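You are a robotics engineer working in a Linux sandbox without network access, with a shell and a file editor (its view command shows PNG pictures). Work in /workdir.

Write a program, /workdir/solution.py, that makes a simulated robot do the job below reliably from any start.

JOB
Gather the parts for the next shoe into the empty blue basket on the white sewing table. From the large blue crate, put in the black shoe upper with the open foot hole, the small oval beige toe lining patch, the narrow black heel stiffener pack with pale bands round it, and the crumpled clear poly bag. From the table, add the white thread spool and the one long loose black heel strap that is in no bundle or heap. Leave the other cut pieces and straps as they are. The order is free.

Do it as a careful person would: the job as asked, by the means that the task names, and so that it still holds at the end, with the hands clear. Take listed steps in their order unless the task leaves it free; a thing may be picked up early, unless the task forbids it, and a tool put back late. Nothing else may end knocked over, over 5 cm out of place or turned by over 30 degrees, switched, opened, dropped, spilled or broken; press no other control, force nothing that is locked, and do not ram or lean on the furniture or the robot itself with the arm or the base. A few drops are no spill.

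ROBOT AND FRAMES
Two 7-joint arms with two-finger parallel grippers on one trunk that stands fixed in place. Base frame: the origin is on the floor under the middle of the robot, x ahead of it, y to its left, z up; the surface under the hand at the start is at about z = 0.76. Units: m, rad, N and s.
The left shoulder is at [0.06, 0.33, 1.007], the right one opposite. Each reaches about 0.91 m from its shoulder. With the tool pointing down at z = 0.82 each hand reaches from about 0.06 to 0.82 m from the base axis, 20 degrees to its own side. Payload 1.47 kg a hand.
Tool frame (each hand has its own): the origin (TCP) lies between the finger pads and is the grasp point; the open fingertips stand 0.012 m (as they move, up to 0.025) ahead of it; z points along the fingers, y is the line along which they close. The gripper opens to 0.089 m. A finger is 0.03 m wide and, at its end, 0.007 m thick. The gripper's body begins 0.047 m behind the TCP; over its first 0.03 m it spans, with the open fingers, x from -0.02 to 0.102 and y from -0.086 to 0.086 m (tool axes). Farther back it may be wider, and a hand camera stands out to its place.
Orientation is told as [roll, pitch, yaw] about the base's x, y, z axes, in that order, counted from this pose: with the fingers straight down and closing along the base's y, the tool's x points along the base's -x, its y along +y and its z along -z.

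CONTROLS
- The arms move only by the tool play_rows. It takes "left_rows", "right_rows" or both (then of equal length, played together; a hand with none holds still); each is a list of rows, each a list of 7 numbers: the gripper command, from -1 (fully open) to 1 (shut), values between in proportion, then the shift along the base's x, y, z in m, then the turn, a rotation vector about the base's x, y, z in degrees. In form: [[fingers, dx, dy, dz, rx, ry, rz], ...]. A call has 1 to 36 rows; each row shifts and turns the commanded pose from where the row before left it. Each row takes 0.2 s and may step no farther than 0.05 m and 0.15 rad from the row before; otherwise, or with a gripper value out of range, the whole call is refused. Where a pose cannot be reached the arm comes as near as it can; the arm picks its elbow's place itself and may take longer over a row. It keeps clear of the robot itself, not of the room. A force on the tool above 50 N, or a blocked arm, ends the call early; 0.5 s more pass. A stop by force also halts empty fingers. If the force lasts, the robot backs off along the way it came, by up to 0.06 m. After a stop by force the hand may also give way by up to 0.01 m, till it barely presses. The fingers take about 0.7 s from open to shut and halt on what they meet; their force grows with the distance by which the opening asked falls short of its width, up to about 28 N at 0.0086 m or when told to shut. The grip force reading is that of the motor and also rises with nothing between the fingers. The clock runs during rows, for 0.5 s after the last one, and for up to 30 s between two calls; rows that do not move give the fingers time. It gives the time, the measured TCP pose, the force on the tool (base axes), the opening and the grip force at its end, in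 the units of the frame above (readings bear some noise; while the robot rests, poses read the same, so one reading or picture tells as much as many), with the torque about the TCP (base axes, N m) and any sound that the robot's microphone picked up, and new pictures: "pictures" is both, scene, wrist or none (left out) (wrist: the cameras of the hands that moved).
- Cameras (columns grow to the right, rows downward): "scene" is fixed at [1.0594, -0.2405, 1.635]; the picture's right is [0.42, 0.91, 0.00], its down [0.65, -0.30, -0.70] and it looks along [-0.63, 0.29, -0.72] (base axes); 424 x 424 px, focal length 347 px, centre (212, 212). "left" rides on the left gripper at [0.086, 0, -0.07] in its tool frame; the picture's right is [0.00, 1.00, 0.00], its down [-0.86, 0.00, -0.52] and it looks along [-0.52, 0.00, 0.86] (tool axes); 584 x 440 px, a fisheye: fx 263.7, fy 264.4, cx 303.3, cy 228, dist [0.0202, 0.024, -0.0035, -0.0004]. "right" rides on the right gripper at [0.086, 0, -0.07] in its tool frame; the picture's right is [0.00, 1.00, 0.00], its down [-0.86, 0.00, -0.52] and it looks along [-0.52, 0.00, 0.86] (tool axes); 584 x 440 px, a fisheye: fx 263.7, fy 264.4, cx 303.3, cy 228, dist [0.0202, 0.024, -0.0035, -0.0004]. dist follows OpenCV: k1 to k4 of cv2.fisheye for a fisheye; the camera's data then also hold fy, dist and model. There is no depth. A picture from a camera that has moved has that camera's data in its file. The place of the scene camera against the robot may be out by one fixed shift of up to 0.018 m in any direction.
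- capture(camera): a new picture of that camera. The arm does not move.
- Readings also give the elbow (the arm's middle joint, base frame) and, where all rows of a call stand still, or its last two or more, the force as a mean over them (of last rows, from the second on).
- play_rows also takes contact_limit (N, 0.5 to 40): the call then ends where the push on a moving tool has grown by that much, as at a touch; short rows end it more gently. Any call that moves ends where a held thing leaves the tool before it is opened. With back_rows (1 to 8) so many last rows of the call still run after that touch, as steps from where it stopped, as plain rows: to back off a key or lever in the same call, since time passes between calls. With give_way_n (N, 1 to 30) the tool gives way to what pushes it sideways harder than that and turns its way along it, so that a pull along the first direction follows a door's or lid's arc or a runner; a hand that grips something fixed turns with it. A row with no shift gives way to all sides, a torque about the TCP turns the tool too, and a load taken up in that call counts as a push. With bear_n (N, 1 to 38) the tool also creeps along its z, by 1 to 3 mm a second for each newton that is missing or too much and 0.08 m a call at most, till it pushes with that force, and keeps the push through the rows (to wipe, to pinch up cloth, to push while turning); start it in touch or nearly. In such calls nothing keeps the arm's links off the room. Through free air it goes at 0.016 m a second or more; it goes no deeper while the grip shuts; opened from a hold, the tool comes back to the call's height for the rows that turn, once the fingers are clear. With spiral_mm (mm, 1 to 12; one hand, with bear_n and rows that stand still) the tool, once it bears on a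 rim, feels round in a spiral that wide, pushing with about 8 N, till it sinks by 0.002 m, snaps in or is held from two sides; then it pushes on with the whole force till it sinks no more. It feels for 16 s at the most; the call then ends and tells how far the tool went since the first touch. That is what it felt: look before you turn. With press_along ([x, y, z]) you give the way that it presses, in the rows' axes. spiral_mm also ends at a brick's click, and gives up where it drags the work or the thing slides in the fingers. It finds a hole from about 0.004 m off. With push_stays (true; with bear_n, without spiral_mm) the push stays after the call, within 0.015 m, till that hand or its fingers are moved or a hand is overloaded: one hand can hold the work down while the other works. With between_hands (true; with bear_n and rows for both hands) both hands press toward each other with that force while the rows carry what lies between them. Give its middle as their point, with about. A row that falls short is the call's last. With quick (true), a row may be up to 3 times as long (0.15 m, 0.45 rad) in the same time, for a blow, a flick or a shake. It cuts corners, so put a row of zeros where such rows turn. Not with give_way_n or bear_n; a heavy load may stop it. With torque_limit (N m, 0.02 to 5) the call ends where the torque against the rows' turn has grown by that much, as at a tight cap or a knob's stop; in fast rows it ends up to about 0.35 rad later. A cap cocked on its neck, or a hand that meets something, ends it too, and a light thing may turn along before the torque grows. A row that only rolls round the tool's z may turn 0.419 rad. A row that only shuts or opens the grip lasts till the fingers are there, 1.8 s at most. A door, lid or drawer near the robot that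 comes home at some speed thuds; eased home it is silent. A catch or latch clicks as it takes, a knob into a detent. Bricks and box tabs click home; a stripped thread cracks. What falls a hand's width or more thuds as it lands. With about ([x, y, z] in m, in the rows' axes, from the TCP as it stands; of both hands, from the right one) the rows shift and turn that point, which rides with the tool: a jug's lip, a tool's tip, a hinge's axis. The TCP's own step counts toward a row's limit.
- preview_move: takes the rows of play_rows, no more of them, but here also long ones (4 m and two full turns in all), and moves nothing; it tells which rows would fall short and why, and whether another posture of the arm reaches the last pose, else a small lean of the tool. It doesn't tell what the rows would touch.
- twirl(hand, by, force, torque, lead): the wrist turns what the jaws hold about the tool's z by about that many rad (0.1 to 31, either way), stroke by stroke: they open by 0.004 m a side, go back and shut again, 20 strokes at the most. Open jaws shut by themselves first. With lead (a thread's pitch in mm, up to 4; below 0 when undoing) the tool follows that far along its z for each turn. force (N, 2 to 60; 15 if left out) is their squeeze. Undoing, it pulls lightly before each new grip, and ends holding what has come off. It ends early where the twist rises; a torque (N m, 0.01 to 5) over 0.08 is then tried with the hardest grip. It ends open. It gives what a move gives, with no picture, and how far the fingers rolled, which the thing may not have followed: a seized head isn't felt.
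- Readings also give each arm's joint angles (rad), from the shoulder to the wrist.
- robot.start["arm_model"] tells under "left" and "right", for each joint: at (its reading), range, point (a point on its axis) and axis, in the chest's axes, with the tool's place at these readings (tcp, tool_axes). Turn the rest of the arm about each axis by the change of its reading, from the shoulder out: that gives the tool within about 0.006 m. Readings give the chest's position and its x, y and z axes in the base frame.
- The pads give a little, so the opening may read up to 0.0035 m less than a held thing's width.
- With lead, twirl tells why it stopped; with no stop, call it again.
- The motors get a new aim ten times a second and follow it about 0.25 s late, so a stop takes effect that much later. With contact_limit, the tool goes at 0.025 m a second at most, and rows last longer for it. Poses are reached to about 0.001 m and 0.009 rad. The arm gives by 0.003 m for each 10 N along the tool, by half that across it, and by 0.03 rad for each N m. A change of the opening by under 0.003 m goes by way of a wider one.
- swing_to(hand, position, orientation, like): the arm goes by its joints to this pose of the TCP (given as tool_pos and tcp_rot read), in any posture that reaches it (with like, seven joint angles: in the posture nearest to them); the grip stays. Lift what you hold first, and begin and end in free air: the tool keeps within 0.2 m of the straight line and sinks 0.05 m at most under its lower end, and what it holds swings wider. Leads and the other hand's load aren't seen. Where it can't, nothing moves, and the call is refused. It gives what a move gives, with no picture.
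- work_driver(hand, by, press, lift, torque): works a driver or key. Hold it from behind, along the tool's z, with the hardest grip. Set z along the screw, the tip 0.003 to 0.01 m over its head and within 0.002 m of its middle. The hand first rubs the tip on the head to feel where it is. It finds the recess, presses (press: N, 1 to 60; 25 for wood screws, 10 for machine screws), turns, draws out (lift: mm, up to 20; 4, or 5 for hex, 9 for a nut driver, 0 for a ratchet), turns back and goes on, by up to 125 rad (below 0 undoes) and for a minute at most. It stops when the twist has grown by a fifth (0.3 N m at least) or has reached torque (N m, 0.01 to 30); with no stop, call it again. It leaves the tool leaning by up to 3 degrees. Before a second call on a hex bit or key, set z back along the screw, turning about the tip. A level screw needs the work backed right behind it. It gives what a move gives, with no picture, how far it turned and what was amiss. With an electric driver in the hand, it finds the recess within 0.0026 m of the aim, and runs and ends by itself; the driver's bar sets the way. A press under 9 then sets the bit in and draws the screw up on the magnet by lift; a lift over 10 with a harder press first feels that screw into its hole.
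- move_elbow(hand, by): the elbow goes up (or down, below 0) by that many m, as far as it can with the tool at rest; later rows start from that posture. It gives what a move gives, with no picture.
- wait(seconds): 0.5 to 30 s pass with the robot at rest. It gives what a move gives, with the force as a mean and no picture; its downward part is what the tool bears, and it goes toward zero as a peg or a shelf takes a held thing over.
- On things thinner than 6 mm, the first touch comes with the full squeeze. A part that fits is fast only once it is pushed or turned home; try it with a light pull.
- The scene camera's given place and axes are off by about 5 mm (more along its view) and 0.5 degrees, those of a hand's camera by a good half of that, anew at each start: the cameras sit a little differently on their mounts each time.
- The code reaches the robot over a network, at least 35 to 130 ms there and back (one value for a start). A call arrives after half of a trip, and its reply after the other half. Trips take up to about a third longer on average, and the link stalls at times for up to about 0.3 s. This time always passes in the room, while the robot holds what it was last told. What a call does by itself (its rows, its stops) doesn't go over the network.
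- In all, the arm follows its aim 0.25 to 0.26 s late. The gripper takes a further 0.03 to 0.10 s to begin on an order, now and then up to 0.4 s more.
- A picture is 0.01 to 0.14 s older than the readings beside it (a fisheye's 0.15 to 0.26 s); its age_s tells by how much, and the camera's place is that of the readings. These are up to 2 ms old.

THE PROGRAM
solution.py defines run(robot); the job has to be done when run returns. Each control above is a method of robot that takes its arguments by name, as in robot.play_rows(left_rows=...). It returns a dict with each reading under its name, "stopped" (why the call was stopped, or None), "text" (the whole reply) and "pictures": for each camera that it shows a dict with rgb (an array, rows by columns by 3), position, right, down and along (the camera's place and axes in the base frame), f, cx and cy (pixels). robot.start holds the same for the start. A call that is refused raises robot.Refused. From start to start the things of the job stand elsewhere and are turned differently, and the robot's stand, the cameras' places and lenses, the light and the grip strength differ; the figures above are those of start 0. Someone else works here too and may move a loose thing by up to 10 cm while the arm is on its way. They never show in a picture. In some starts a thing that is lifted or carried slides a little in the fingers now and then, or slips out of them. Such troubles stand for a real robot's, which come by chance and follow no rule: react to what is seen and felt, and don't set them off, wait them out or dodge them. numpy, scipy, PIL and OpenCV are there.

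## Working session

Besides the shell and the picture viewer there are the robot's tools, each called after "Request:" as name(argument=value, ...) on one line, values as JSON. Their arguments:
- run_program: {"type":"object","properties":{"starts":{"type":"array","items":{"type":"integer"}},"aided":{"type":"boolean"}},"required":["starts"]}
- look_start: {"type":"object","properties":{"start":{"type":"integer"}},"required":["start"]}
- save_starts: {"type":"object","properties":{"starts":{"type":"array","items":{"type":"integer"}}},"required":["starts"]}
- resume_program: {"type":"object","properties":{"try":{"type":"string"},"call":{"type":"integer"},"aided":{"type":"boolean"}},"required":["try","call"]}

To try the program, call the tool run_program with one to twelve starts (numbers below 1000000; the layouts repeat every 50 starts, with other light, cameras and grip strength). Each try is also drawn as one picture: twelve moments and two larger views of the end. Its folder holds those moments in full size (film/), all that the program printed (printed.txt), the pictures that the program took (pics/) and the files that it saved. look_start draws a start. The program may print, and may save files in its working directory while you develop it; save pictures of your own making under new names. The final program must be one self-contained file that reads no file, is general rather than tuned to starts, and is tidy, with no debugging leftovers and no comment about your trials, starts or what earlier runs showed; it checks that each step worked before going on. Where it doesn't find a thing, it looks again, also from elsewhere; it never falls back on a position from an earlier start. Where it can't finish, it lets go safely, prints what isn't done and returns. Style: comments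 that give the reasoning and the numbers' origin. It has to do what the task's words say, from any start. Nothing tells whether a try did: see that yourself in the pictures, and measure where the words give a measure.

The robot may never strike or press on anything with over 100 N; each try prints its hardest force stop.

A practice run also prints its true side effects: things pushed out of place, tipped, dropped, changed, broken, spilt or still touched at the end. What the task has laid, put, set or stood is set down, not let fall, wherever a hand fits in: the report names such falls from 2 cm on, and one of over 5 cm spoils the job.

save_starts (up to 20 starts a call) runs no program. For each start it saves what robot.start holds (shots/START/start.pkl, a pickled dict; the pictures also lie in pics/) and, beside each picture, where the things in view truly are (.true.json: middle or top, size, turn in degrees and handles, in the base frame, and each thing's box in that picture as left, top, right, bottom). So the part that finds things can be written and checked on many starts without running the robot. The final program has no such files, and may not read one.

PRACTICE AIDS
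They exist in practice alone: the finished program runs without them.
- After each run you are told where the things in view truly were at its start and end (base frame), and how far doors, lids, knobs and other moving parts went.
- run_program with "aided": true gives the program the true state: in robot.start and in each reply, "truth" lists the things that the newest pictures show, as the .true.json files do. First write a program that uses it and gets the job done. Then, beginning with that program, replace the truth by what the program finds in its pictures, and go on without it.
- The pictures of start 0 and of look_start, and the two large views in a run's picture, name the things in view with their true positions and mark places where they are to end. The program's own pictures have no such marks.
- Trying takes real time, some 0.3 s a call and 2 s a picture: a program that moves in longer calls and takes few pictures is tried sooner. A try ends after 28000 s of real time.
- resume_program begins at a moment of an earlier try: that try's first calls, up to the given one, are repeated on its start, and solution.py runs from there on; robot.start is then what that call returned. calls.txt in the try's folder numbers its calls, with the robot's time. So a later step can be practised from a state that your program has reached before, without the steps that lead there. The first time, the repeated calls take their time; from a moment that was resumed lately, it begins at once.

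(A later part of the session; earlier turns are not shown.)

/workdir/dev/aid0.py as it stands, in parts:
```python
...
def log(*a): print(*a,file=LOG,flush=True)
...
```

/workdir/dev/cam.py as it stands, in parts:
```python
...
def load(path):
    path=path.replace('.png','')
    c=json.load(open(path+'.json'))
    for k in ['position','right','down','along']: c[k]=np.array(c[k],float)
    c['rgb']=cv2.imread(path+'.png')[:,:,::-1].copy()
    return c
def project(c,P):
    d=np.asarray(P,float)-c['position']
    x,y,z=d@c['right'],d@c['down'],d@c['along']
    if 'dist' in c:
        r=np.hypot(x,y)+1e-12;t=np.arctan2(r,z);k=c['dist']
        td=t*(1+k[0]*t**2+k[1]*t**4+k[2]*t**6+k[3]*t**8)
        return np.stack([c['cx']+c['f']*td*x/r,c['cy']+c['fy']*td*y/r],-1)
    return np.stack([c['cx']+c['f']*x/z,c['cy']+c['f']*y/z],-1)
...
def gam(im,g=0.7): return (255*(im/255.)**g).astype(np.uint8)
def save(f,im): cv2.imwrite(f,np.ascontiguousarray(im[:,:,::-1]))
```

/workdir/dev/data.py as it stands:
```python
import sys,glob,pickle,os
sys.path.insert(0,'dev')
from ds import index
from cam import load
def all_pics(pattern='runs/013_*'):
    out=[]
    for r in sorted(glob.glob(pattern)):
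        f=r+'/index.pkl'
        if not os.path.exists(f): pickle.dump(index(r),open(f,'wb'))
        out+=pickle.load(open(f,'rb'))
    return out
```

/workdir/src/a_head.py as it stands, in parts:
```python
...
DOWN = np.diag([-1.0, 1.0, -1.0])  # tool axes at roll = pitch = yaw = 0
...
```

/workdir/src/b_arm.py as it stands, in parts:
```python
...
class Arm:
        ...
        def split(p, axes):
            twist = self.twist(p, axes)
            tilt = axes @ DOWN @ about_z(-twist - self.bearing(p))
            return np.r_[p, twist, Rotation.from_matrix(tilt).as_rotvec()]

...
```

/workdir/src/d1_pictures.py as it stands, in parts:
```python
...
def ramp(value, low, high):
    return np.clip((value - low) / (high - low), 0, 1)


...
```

View /workdir/viz/m1.png

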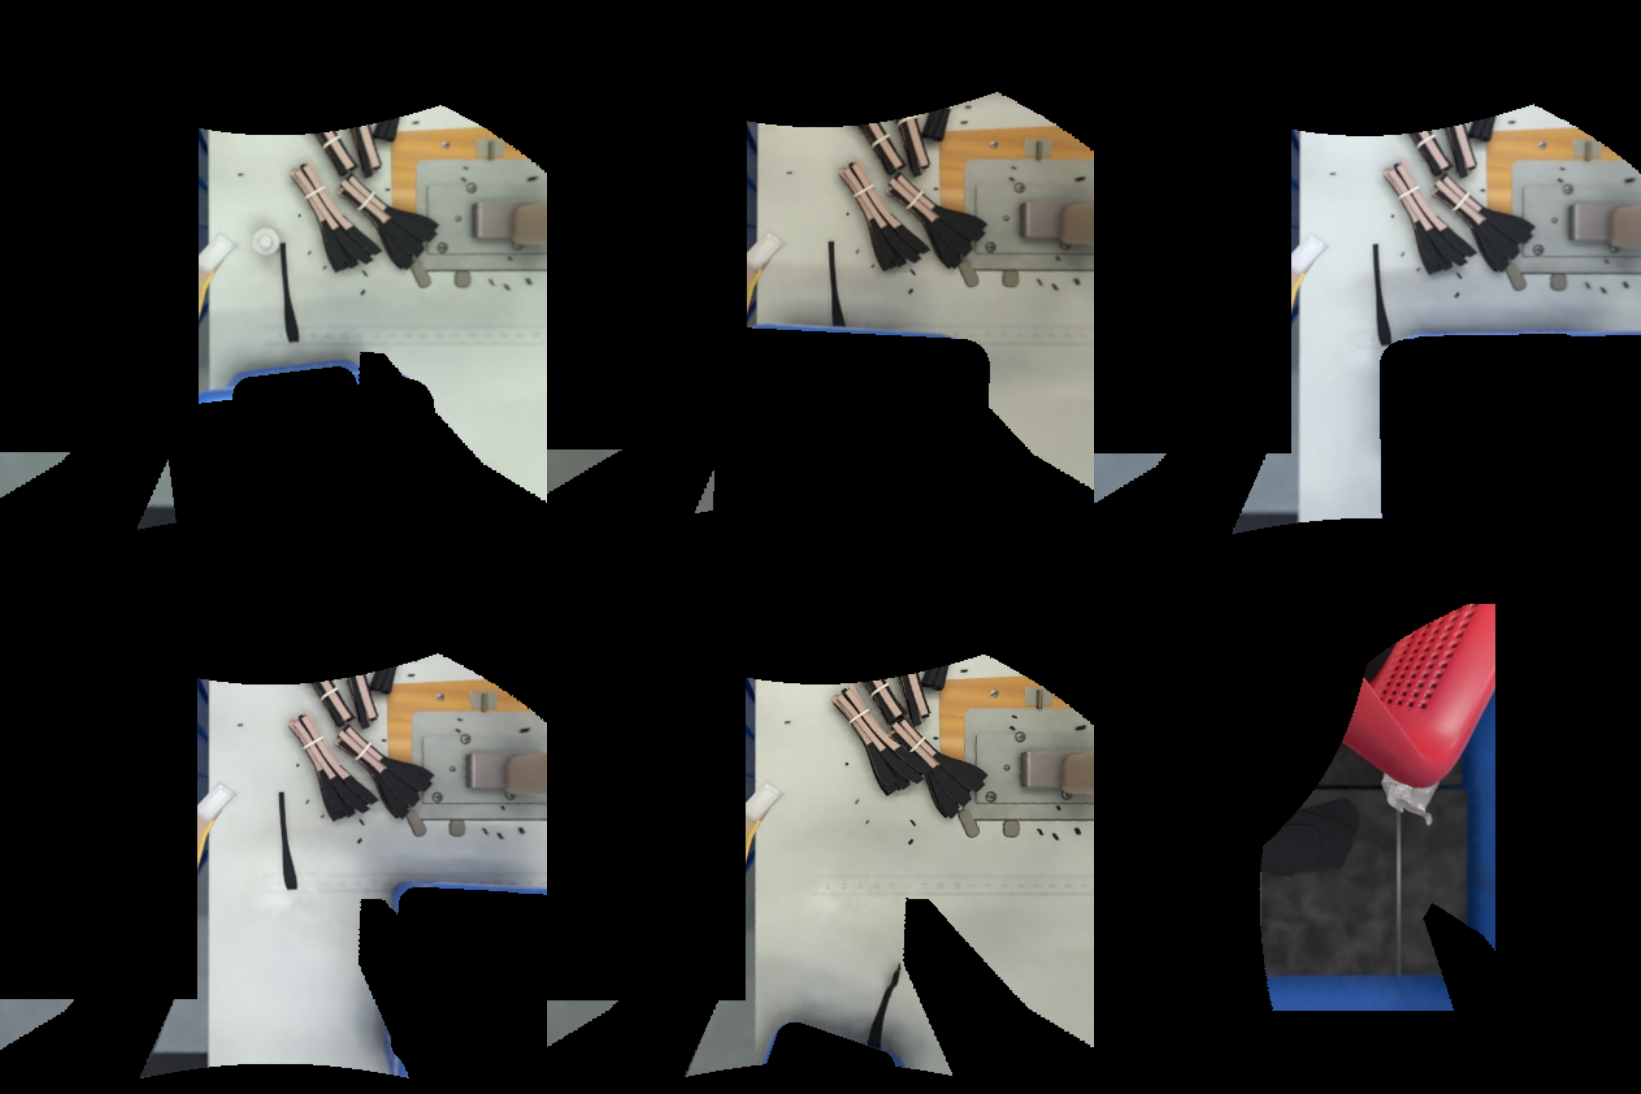

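```bash
cd /workdir; grep -n -A22 "== empty poly bag" runs/013_start68/log.txt | cut -c1-260 | head -64; cat runs/013_start{68,125,53}/printed.txt
```

```text
123:== empty poly bag Seen(centre=array([0.76538007, 0.29813116]), angle=3.044553188737813, length=0.13688392639160157, width=0.11353412628173828, base=0.659, top=0.713, bed=None)
124-233.5 play l 23  [0.7187 0.2865 0.8239] [-0.  0. 60.] F [-1.7, -0.1, -0.2] gap 0.0883 0.0 q [-0.1  0.8  0.2  1.3 -0.2  1.1 -1.9] 
125-234.2 play l 1 {'pictures': 'wrist'} [0.7186 0.2863 0.8237] [-0.  0. 60.] F [-0.4, 0.6, 1.3] gap 0.0883 0.0 q [-0.1  0.8  0.2  1.3 -0.2  1.1 -1.9] 
126-   close Seen(centre=array([0.76538007, 0.29813116]), angle=3.044553188737813, length=0.13688392639160157, width=0.11353412628173828, base=0.659, top=0.713, bed=None)
127-236.3 play l 4  [0.7182 0.2858 0.7464] [-0.  0. 60.] F [0.2, 0.0, 0.1] gap 0.0696 0.0 q [-0.1  0.9  0.2  1.3 -0.2  0.9 -1.9] 
128-240.0 play l 17 {'contact_limit': 3} [0.7192 0.2864 0.6802] [-0.  0. 60.] F [0.5, 0.8, 0.9] gap 0.0696 0.1 q [-0.1  1.1  0.2  1.3 -0.2  0.8 -1.9] stopped in row 16 (left hand): the force on the tool changed by as much as was asked; the commanded pose now l
129-241.4 play l 6 {'bear_n': 2} [0.7223 0.286  0.6865] [-1. -0. 60.] F [0.6, 0.5, 4.2] gap 0.0118 12.7 q [-0.1  1.1  0.2  1.3 -0.2  0.8 -1.9] stopped in row 1 (left hand): the held thing left the tool; the commanded pose is now the measured one
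130-243.0 play l 1  [0.722  0.286  0.6856] [-1. -0. 60.] F [0.7, -0.2, -0.5] gap 0.0699 0.0 q [-0.1  1.1  0.2  1.3 -0.2  0.8 -1.9] 
131-245.9 play l 11  [0.7198 0.286  0.9564] [-1. -0. 60.] F [0.0, 0.0, 0.3] gap 0.0701 0.1 q [-0.1  0.7  0.3  1.1 -0.2  1.4 -1.9] 
132-250.3 play l 19  [ 0.3922 -0.3596  0.9964] [-19. -10.  -1.] F [0.4, -0.3, -0.2] gap 0.0886 0.1 q [ 0.9  0.9  0.6  0.8 -0.5  1.1 -1.9] 
133-251.1 play l 1 {'pictures': 'wrist'} [ 0.392  -0.3595  0.9961] [-19. -10.  -1.] F [0.3, 0.0, -0.4] gap 0.0886 0.0 q [ 0.9  0.9  0.6  0.8 -0.5  1.1 -1.9] 
134-   -> [ 0.723 -0.225] {'centre': [0.779, 0.275, 0.673], 'corners': [[0.849, 0.299, 0.662], [0.761, 0.31, 0.693], [0.725, 0.247, 0.68], [0.821, 0.221, 0.663]], 'top_z': 0.706}
135-257.7 play l 30  [0.6461 0.3065 0.9933] [   1.   10. -180.] F [0.1, 0.4, 0.4] gap 0.0886 0.0 q [ 0.   0.2  0.   1.7 -0.   1.   0. ] 
136-258.4 play l 1 {'pictures': 'wrist'} [0.6459 0.3064 0.9931] [  1.  10. 180.] F [-0.8, -0.3, -1.0] gap 0.0886 0.0 q [ 0.   0.2  0.   1.7 -0.   1.   0. ] 
137:== empty poly bag Seen(centre=array([0.78700012, 0.27300003]), angle=2.877104272037991, length=0.10609445953369141, width=0.08260729217529297, base=0.659, top=0.706, bed=None)
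138-262.4 play l 14  [0.7376 0.2678 0.8134] [   1.    0. -120.] F [-0.1, -0.5, -0.1] gap 0.0886 0.1 q [ 0.2  0.9 -0.1  1.1  0.1  1.1  1.1] 
139-263.2 play l 1 {'pictures': 'wrist'} [0.7378 0.268  0.8139] [   1.    0. -120.] F [-0.1, 0.3, -0.1] gap 0.0886 0.0 q [ 0.2  0.9 -0.1  1.2  0.1  1.1  1.1] 
140-   close Seen(centre=array([0.78700012, 0.27300003]), angle=2.877104272037991, length=0.10609445953369141, width=0.08260729217529297, base=0.659, top=0.706, bed=None)
141-265.3 play l 4  [0.7368 0.2681 0.7368] [   1.    0. -120.] F [-0.6, -0.6, -1.0] gap 0.0701 0.1 q [ 0.2  1.  -0.1  1.2  0.1  0.9  1.1] 
142-268.8 play l 16 {'contact_limit': 3} [0.7379 0.2677 0.6782] [   1.    0. -120.] F [0.9, -0.2, 0.4] gap 0.0701 0.7 q [ 0.1  1.1 -0.1  1.1  0.1  0.9  1.1] stopped in row 15 (left hand): the force on the tool changed by as much as was asked; the commanded pos
143-271.7 play l 6 {'bear_n': 2} [0.7377 0.2682 0.6845] [   1.    0. -120.] F [0.9, -0.6, 1.9] gap 0.0016 28.2 q [ 0.2  1.1 -0.1  1.1  0.1  0.9  1.1] 
144-274.3 play l 9  [0.6857 0.238  0.7437] [   0.   -0. -120.] F [0.2, 0.5, -0.2] gap 0.0016 28.3 q [ 0.2  0.8 -0.1  1.5  0.1  0.8  1.1] 
145-280.0 play l 24  [ 0.4105 -0.3303  1.026 ] [  20.    3. -160.] F [0.3, -0.1, 0.1] gap 0.0016 27.5 q [ 1.   0.8  0.2  0.9 -0.1  1.1  1.5] 
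146-280.9 play l 1 {'pictures': 'wrist'} [ 0.4108 -0.3299  1.0263] [  20.    3. -160.] F [-0.7, 0.1, -0.6] gap 0.0016 27.7 q [ 1.   0.8  0.2  0.9 -0.1  1.1  1.5] 
147-   basket [ 0.363 -0.358] 74.0
148-283.5 play l 9  [ 0.3701 -0.3014  0.851 ] [   1.    0. -160.] F [0.8, 0.0, 2.6] gap 0.0016 27.5 q [ 1.   1.   0.1  0.9 -0.1  1.3  1.5] 
149-284.4 play l 10 {'contact_limit': 4} [ 0.3701 -0.3018  0.851 ] [   0.    0. -160.] F [0.4, 0.6, 2.1] gap 0.0016 27.4 q [ 1.   1.   0.1  0.8 -0.1  1.3  1.5] stopped in row 2 (left hand): the force on the tool changed by as much as was asked; the commanded p
150-285.2 play l 1  [ 0.37   -0.3017  0.8536] [   0.    0. -160.] F [0.0, -0.7, 0.0] gap 0.0016 27.9 q [ 1.   1.   0.1  0.8 -0.1  1.3  1.5] 
151-287.0 play l 4  [ 0.37   -0.3016  0.8535] [   0.    0. -160.] F [-0.2, -0.1, 0.0] gap 0.06 0.0 q [ 1.   1.   0.1  0.8 -0.1  1.3  1.5] 
152-288.8 play l 6  [ 0.371  -0.3017  0.9283] [   4.    1. -160.] F [-0.5, 0.6, -1.1] gap 0.06 0.0 q [ 1.   0.9  0.2  0.9 -0.1  1.3  1.5] 
153-290.1 play l 4  [ 0.3356 -0.3666  0.9982] [  18.    1. -162.] F [0.1, 0.4, -0.3] gap 0.0888 0.1 q [ 1.1  0.8  0.2  0.8 -0.1  1.2  1.6] 
154-290.9 play l 1 {'pictures': 'wrist'} [ 0.335  -0.367   0.9988] [  18.    1. -162.] F [0.0, -1.0, -0.3] gap 0.0888 0.0 q [ 1.1  0.8  0.2  0.8 -0.1  1.2  1.6] 
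155-   -> [ 0.067 -0.028] {'centre': [0.408, -0.301, 0.817], 'corners': [[0.473, -0.314, 0.8], [0.396, -0.246, 0.83], [0.362, -0.302, 0.846], [0.422, -0.365, 0.83]], 'top_z': 0.849}
empty poly bag: stopped in row 1 (left hand): the held thing left the tool; the commanded pose is now the measured one
All six parts are in the basket.
wall 939
empty poly bag: stopped in row 1 (left hand): the held thing left the tool; the commanded pose is now the measured one
All six parts are in the basket.
wall 936
long loose heel strap: stopped in row 10 (right hand): the force on the tool passed its limit at 82 N (the readings are from after the stop); the commanded pose is now the measured one
long loose heel strap: no arm can take it from there to the basket
long loose heel strap: no arm can take it from there to the basket
empty poly bag: stopped in row 1 (left hand): the held thing left the tool; the commanded pose is now the measured one
empty poly bag: the fingers are empty
Not in the basket: long loose heel strap
wall 1475
```

```bash
cd /workdir; cat > dev/ts.py <<'E'
exec(open('dev/env.py').read())
np.set_printoptions(precision=4,suppress=True,linewidth=200)
ims=[]
for k in range(12):
    s=pickle.load(open(f'shots/{k}/start.pkl','rb'))
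    for h in ('left',):
        ax=Rotation.from_euler('xyz',s[h+'_tcp_rot']).as_matrix()@DOWN;d=s['pictures'][h]
        print(k,h,(np.array(d['position'])-s[h+'_tool_pos'])@ax,np.array(d['along'])@ax,np.array(d['right'])@ax,d['f'],d['cx'],d['cy'],s[h+'_finger_gap'])
        c=cam.load(f'shots/{k}/pics/000_{h}.png');g=s[h+'_finger_gap']/2
        pts=np.array([(x,sg*(g+t),0.0144) for x in(-0.015,0.015) for sg in(-1,1) for t in(0,0.007)])
        uv=cam.project(c,s[h+'_tool_pos']+pts@ax.T)
        im=cv2.resize(cam.gam(c['rgb'],0.6),None,fx=2,fy=2,interpolation=cv2.INTER_CUBIC)
        for u in uv: cv2.circle(im,tuple(np.int32(u*2+0.5)),2,(255,0,0),-1)
        ims.append(im[500:720,320:900])
cam.save('viz/m1.png',np.vstack([np.hstack(ims[i:i+3]) for i in range(0,12,3)]))
E
python3 dev/ts.py
```

```text
0 left [ 0.0862  0.0001 -0.0705] [-0.5179  0.0011  0.8555] [-0.0005  1.     -0.0015] 263.7 303.3 228.0 0.0887
1 left [ 0.0862  0.0002 -0.0708] [-0.5175  0.0012  0.8557] [ 0.0003  1.     -0.0012] 263.7 303.3 228.0 0.089
2 left [ 0.0866 -0.0002 -0.0707] [-0.5178  0.0006  0.8555] [ 0.0006  1.     -0.0004] 263.7 303.3 228.0 0.0889
3 left [ 0.0866  0.0002 -0.0707] [-0.5167 -0.0001  0.8561] [0.0002 1.     0.0002] 263.7 303.3 228.0 0.0887
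4 left [ 0.086  -0.0003 -0.0704] [-0.5158 -0.0015  0.8567] [-0.0004  1.      0.0015] 263.7 303.3 228.0 0.0891
5 left [ 0.0865  0.0002 -0.0708] [-0.5182 -0.0006  0.8552] [0.0002 1.     0.0008] 263.7 303.3 228.0 0.0887
6 left [ 0.0859 -0.0002 -0.071 ] [-0.5176  0.0001  0.8557] [0.0006 1.     0.0002] 263.7 303.3 228.0 0.0886
7 left [ 0.0867 -0.0004 -0.0706] [-0.5161  0.0014  0.8565] [ 0.0014  1.     -0.0008] 263.7 303.3 228.0 0.089
8 left [ 0.0864 -0.0002 -0.0709] [-0.5172  0.0007  0.8559] [ 0.      1.     -0.0008] 263.7 303.3 228.0 0.0887
9 left [ 0.0861  0.0002 -0.0706] [-0.5189  0.0005  0.8548] [ 0.0007  1.     -0.0001] 263.7 303.3 228.0 0.0886
10 left [ 0.0858 -0.0002 -0.0707] [-0.5162  0.      0.8564] [-0.0011  1.     -0.0006] 263.7 303.3 228.0 0.0889
11 left [ 0.0861  0.0001 -0.0707] [-0.5173  0.0005  0.8558] [ 0.0002  1.     -0.0005] 263.7 303.3 228.0 0.0889
```

View /workdir/viz/m1.png

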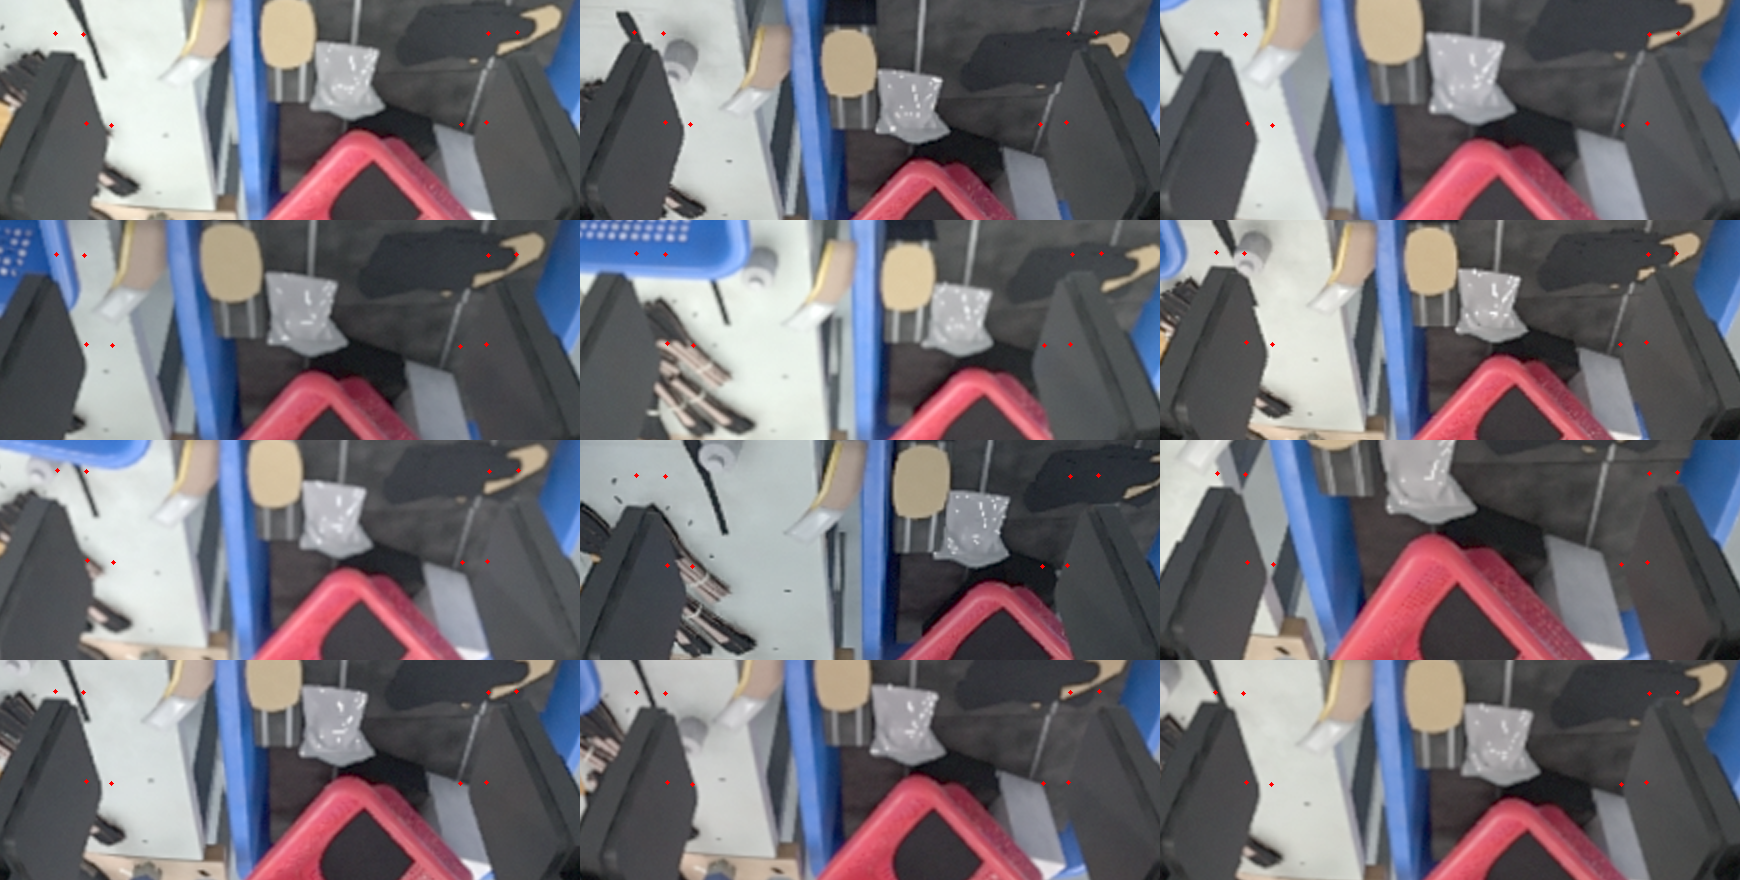

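```bash
cd /workdir; cat > dev/ts.py <<'E'
exec(open('dev/env.py').read())
np.set_printoptions(precision=3,suppress=True,linewidth=200)
# rough template (right finger in the picture), in px from the centre
poly=np.array([(97,120),(88,92),(103,47),(114,46),(138,88)],float)
def samples(poly,off):
    P=[];N=[]
    for a,b in zip(poly[:-1],poly[1:]):
        n=max(2,int(np.linalg.norm(b-a)/4));d=(b-a)/np.linalg.norm(b-a)
        for t in (np.arange(n)+.5)/n: P.append(a+t*(b-a));N.append((d[1],-d[0]))
    P,N=np.array(P),np.array(N);return P-off*N,P+off*N
sh=np.stack(np.meshgrid(np.arange(-24,25,.5),np.arange(-24,25,.5)),-1)
acc=[];S=[]
for k in range(35):
  for h in ('left','right'):
    c=cam.load(f'shots/{k}/pics/000_{h}.png');tone=np.float32(np.log(cv2.GaussianBlur(c['rgb'].mean(-1),(0,0),1.5)+8))
    for side in (1,-1):
        i,o=[(q*(side,1)+(c['cx'],c['cy']))[:,None,None]+sh for q in samples(poly,2)]
        f=lambda q: ndimage.map_coordinates(tone,[q[...,1],q[...,0]],order=1)
        sc=(f(o)-f(i)).clip(0,0.8).mean(0);b=sh.reshape(-1,2)[sc.argmax()]
        S.append([k,h=='left',side,*b,sc.max()])
        if sc.max()>0.5:
            g=np.stack(np.meshgrid(np.arange(70,170,.2),np.arange(30,140,.2)),-1)*(side,1)+(c['cx'],c['cy'])+b
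            im=ndimage.map_coordinates(c['rgb'].mean(-1),[g[...,1],g[...,0]],order=1);acc.append(np.log(im+8))
S=np.array(S);ok=S[:,5]>0.4
for side in (1,-1):
    m=ok&(S[:,2]==side);print(side,m.sum(),S[m,3:].mean(0),S[m,3:].std(0))
pr=S.reshape(-1,2,6);m=(pr[:,:,5]>0.4).all(1);print(m.sum(),'diff',(pr[m,0,3:5]-pr[m,1,3:5]).mean(0),(pr[m,0,3:5]-pr[m,1,3:5]).std(0),'mean',pr[m][:,:,3:5].mean((0,1)),pr[m][:,:,3:5].mean(1).std(0),np.abs(pr[m][:,:,3:5].mean(1)).max(0))
im=np.uint8(ramp(np.mean(acc,0),3.3,5.3)*255);im=np.dstack([im]*3).copy()
im[::50,::3]=im[::3,::50]=(0,255,0)
cv2.polylines(im,[np.int32((poly-(70,30))*5)],False,(255,0,0));cam.save('viz/m1.png',im)
E
python3 dev/ts.py
```

```text
1 32 [-1.391 -9.812  0.49 ] [4.665 8.465 0.048]
-1 70 [-5.079 -3.229  0.662] [4.521 4.026 0.088]
32 diff [ 4.438 -7.062] [5.899 7.793] mean [-3.609 -6.281] [3.054 5.341] [10.5  16.25]
```

View /workdir/viz/m1.png

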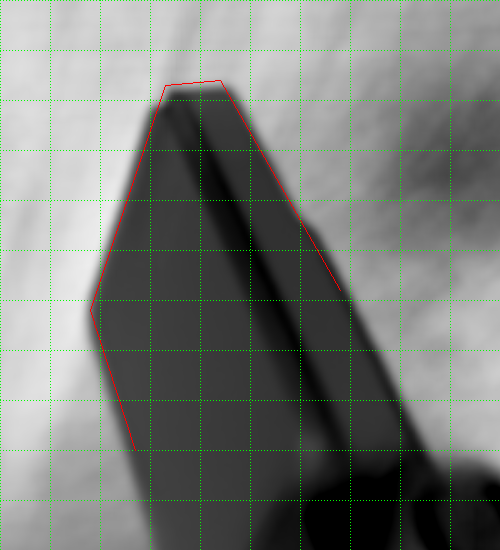

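```bash
cd /workdir; cat > dev/ts.py <<'E'
exec(open('dev/env.py').read())
np.set_printoptions(precision=1,suppress=True,linewidth=200)
poly=np.array([(97,125),(88,92),(100,52),(104,48),(116,48),(139,88),(155,120)],float)
def samples(poly,off):
    P=[];N=[]
    for a,b in zip(poly[:-1],poly[1:]):
        n=max(1,int(np.linalg.norm(b-a)/5));d=(b-a)/np.linalg.norm(b-a)
        for t in (np.arange(n)+.5)/n: P.append(a+t*(b-a));N.append((d[1],-d[0]))
    P,N=np.array(P),np.array(N);return P-off*N,P+off*N
sh=np.stack(np.meshgrid(np.arange(-24,25,1.),np.arange(-24,25,1.)),-1)
R=[]
for r in sorted(glob.glob('runs/013_*')+glob.glob('runs/011_*')+glob.glob('runs/008_*')):
  A=all_pics(r)
  for h in ('left','right'):
    tot=np.zeros((2,49,49));n=0
    for p,l,t in A:
        if h not in p.split('/')[-1] or l=='watch': continue
        n+=1
        c=cam.load(p);tone=np.float32(np.log(cv2.GaussianBlur(c['rgb'].mean(-1),(0,0),1.2)+8))
        for j,side in enumerate((1,-1)):
            i,o=[(q*(side,1)+(c['cx'],c['cy']))[:,None,None]+sh for q in samples(poly,1.5)]
            f=lambda q: ndimage.map_coordinates(tone,[q[...,1],q[...,0]],order=1)
            tot[j]+=(f(o)-f(i)).clip(0,0.8).mean(0)
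    b=[sh.reshape(-1,2)[t.argmax()] for t in tot]
    if n>3: R.append(np.r_[b[0],b[1]]);print(r[5:],h,n,b,(tot.max((1,2))/n).round(2))
R=np.array(R);print(R.mean(0),R.std(0),(R[:,:2]-R[:,2:]).std(0))
E
python3 dev/ts.py
```

```text
008_start0 left 19 [array([6., 0.]), array([-2., -1.])] [0.5 0.5]
008_start15 left 17 [array([  1., -10.]), array([ -5., -11.])] [0.5 0.5]
008_start15 right 6 [array([ 4., -2.]), array([-10.,  -2.])] [0.5 0.6]
008_start22 left 22 [array([ 0., -6.]), array([ 2., -5.])] [0.5 0.6]
008_start3 left 10 [array([1., 2.]), array([-14.,   0.])] [0.5 0.4]
011_start10 left 23 [array([12., -4.]), array([ 3., -2.])] [0.5 0.6]
011_start18 left 21 [array([5., 3.]), array([-8.,  2.])] [0.3 0.5]
011_start18 right 8 [array([ 4., -6.]), array([-8., -7.])] [0.5 0.5]
011_start21 left 23 [array([ -2., -10.]), array([  2., -10.])] [0.4 0.6]
011_start3 left 21 [array([1., 2.]), array([-14.,   0.])] [0.4 0.5]
011_start3 right 12 [array([ 8., -1.]), array([-6., -3.])] [0.6 0.5]
011_start59 left 18 [array([12., -1.]), array([0., 0.])] [0.4 0.6]
011_start59 right 8 [array([12., -6.]), array([ 5., -4.])] [0.6 0.6]
011_start63 left 21 [array([ 6., -4.]), array([ 2., -3.])] [0.6 0.5]
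011_start77 left 23 [array([ 6., -8.]), array([-6., -8.])] [0.4 0.5]
011_start8 left 23 [array([ 1., -4.]), array([-3., -2.])] [0.4 0.6]
013_start102 left 19 [array([ 3., -6.]), array([ 1., -5.])] [0.5 0.5]
013_start109 left 14 [array([8., 1.]), array([-2.,  1.])] [0.5 0.6]
013_start109 right 6 [array([-1., -5.]), array([ 5., -5.])] [0.6 0.6]
013_start125 left 17 [array([ 8., -7.]), array([-2., -6.])] [0.5 0.5]
013_start125 right 6 [array([ 3., -7.]), array([-15.,  -8.])] [0.5 0.6]
013_start14 left 19 [array([-2., -5.]), array([-2., -4.])] [0.5 0.6]
013_start53 left 23 [array([ 0., -3.]), array([-1., -3.])] [0.5 0.5]
013_start53 right 10 [array([9., 0.]), array([0., 1.])] [0.6 0.5]
013_start60 left 22 [array([9., 2.]), array([-3.,  2.])] [0.5 0.5]
013_start68 left 19 [array([ 7., -6.]), array([-7., -7.])] [0.5 0.5]
013_start68 right 4 [array([ 4., -7.]), array([-1., -6.])] [0.6 0.7]
013_start81 left 19 [array([-2., -1.]), array([-10.,  -2.])] [0.5 0.6]
[ 4.4 -3.5 -3.5 -3.5] [4.3 3.7 5.5 3.5] [6.1 1.2]
```

```bash
cd /workdir; python3 - <<'E'
import numpy as np
poly=np.array([(97,125),(88,92),(100,52),(104,48),(116,48),(139,88),(155,120)],float)+(4,-3.5)
a=poly/(263.7,264.4);td=np.linalg.norm(a,axis=1);t=td.copy();k=[0.0202,0.024,-0.0035,-0.0004]
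for _ in range(12): t=td/(1+k[0]*t**2+k[1]*t**4+k[2]*t**6+k[3]*t**8)
q=a/td[:,None]*np.tan(t)[:,None];print((q*0.1).round(4).tolist())
# true depths along the view of these points, on the plane x = +-0.015 of the tool
R=np.array([[0,1,0],[-0.856,0,-0.517],[-0.517,0,0.856]])
for p,x in zip(q,(-0.015,-0.015,0.013,0.015,0.015,0.015,0.015)):
    d=np.r_[p,1]@R;s=(x-0.086)/d[0];print(round(s,4),(np.array([0.086,0,-0.07])+s*d).round(4),(np.r_[p,1]*s).round(4))
E
```

```text
[[0.0431, 0.0517], [0.0376, 0.0361], [0.0419, 0.0195], [0.0436, 0.0179], [0.0491, 0.0182], [0.0618, 0.0364], [0.0729, 0.0532]]
0.1053 [-0.015   0.0454 -0.008 ] [0.0454 0.0544 0.1053]
0.1223 [-0.015   0.046   0.0118] [0.046  0.0441 0.1223]
0.1067 [0.013  0.0447 0.0106] [0.0447 0.0208 0.1067]
0.1059 [0.015  0.0462 0.0108] [0.0462 0.019  0.1059]
0.1056 [0.015  0.0518 0.0105] [0.0518 0.0192 0.1056]
0.0857 [ 0.015   0.053  -0.0128] [0.053  0.0312 0.0857]
0.073 [ 0.015   0.0532 -0.0276] [0.0532 0.0389 0.073 ]
```

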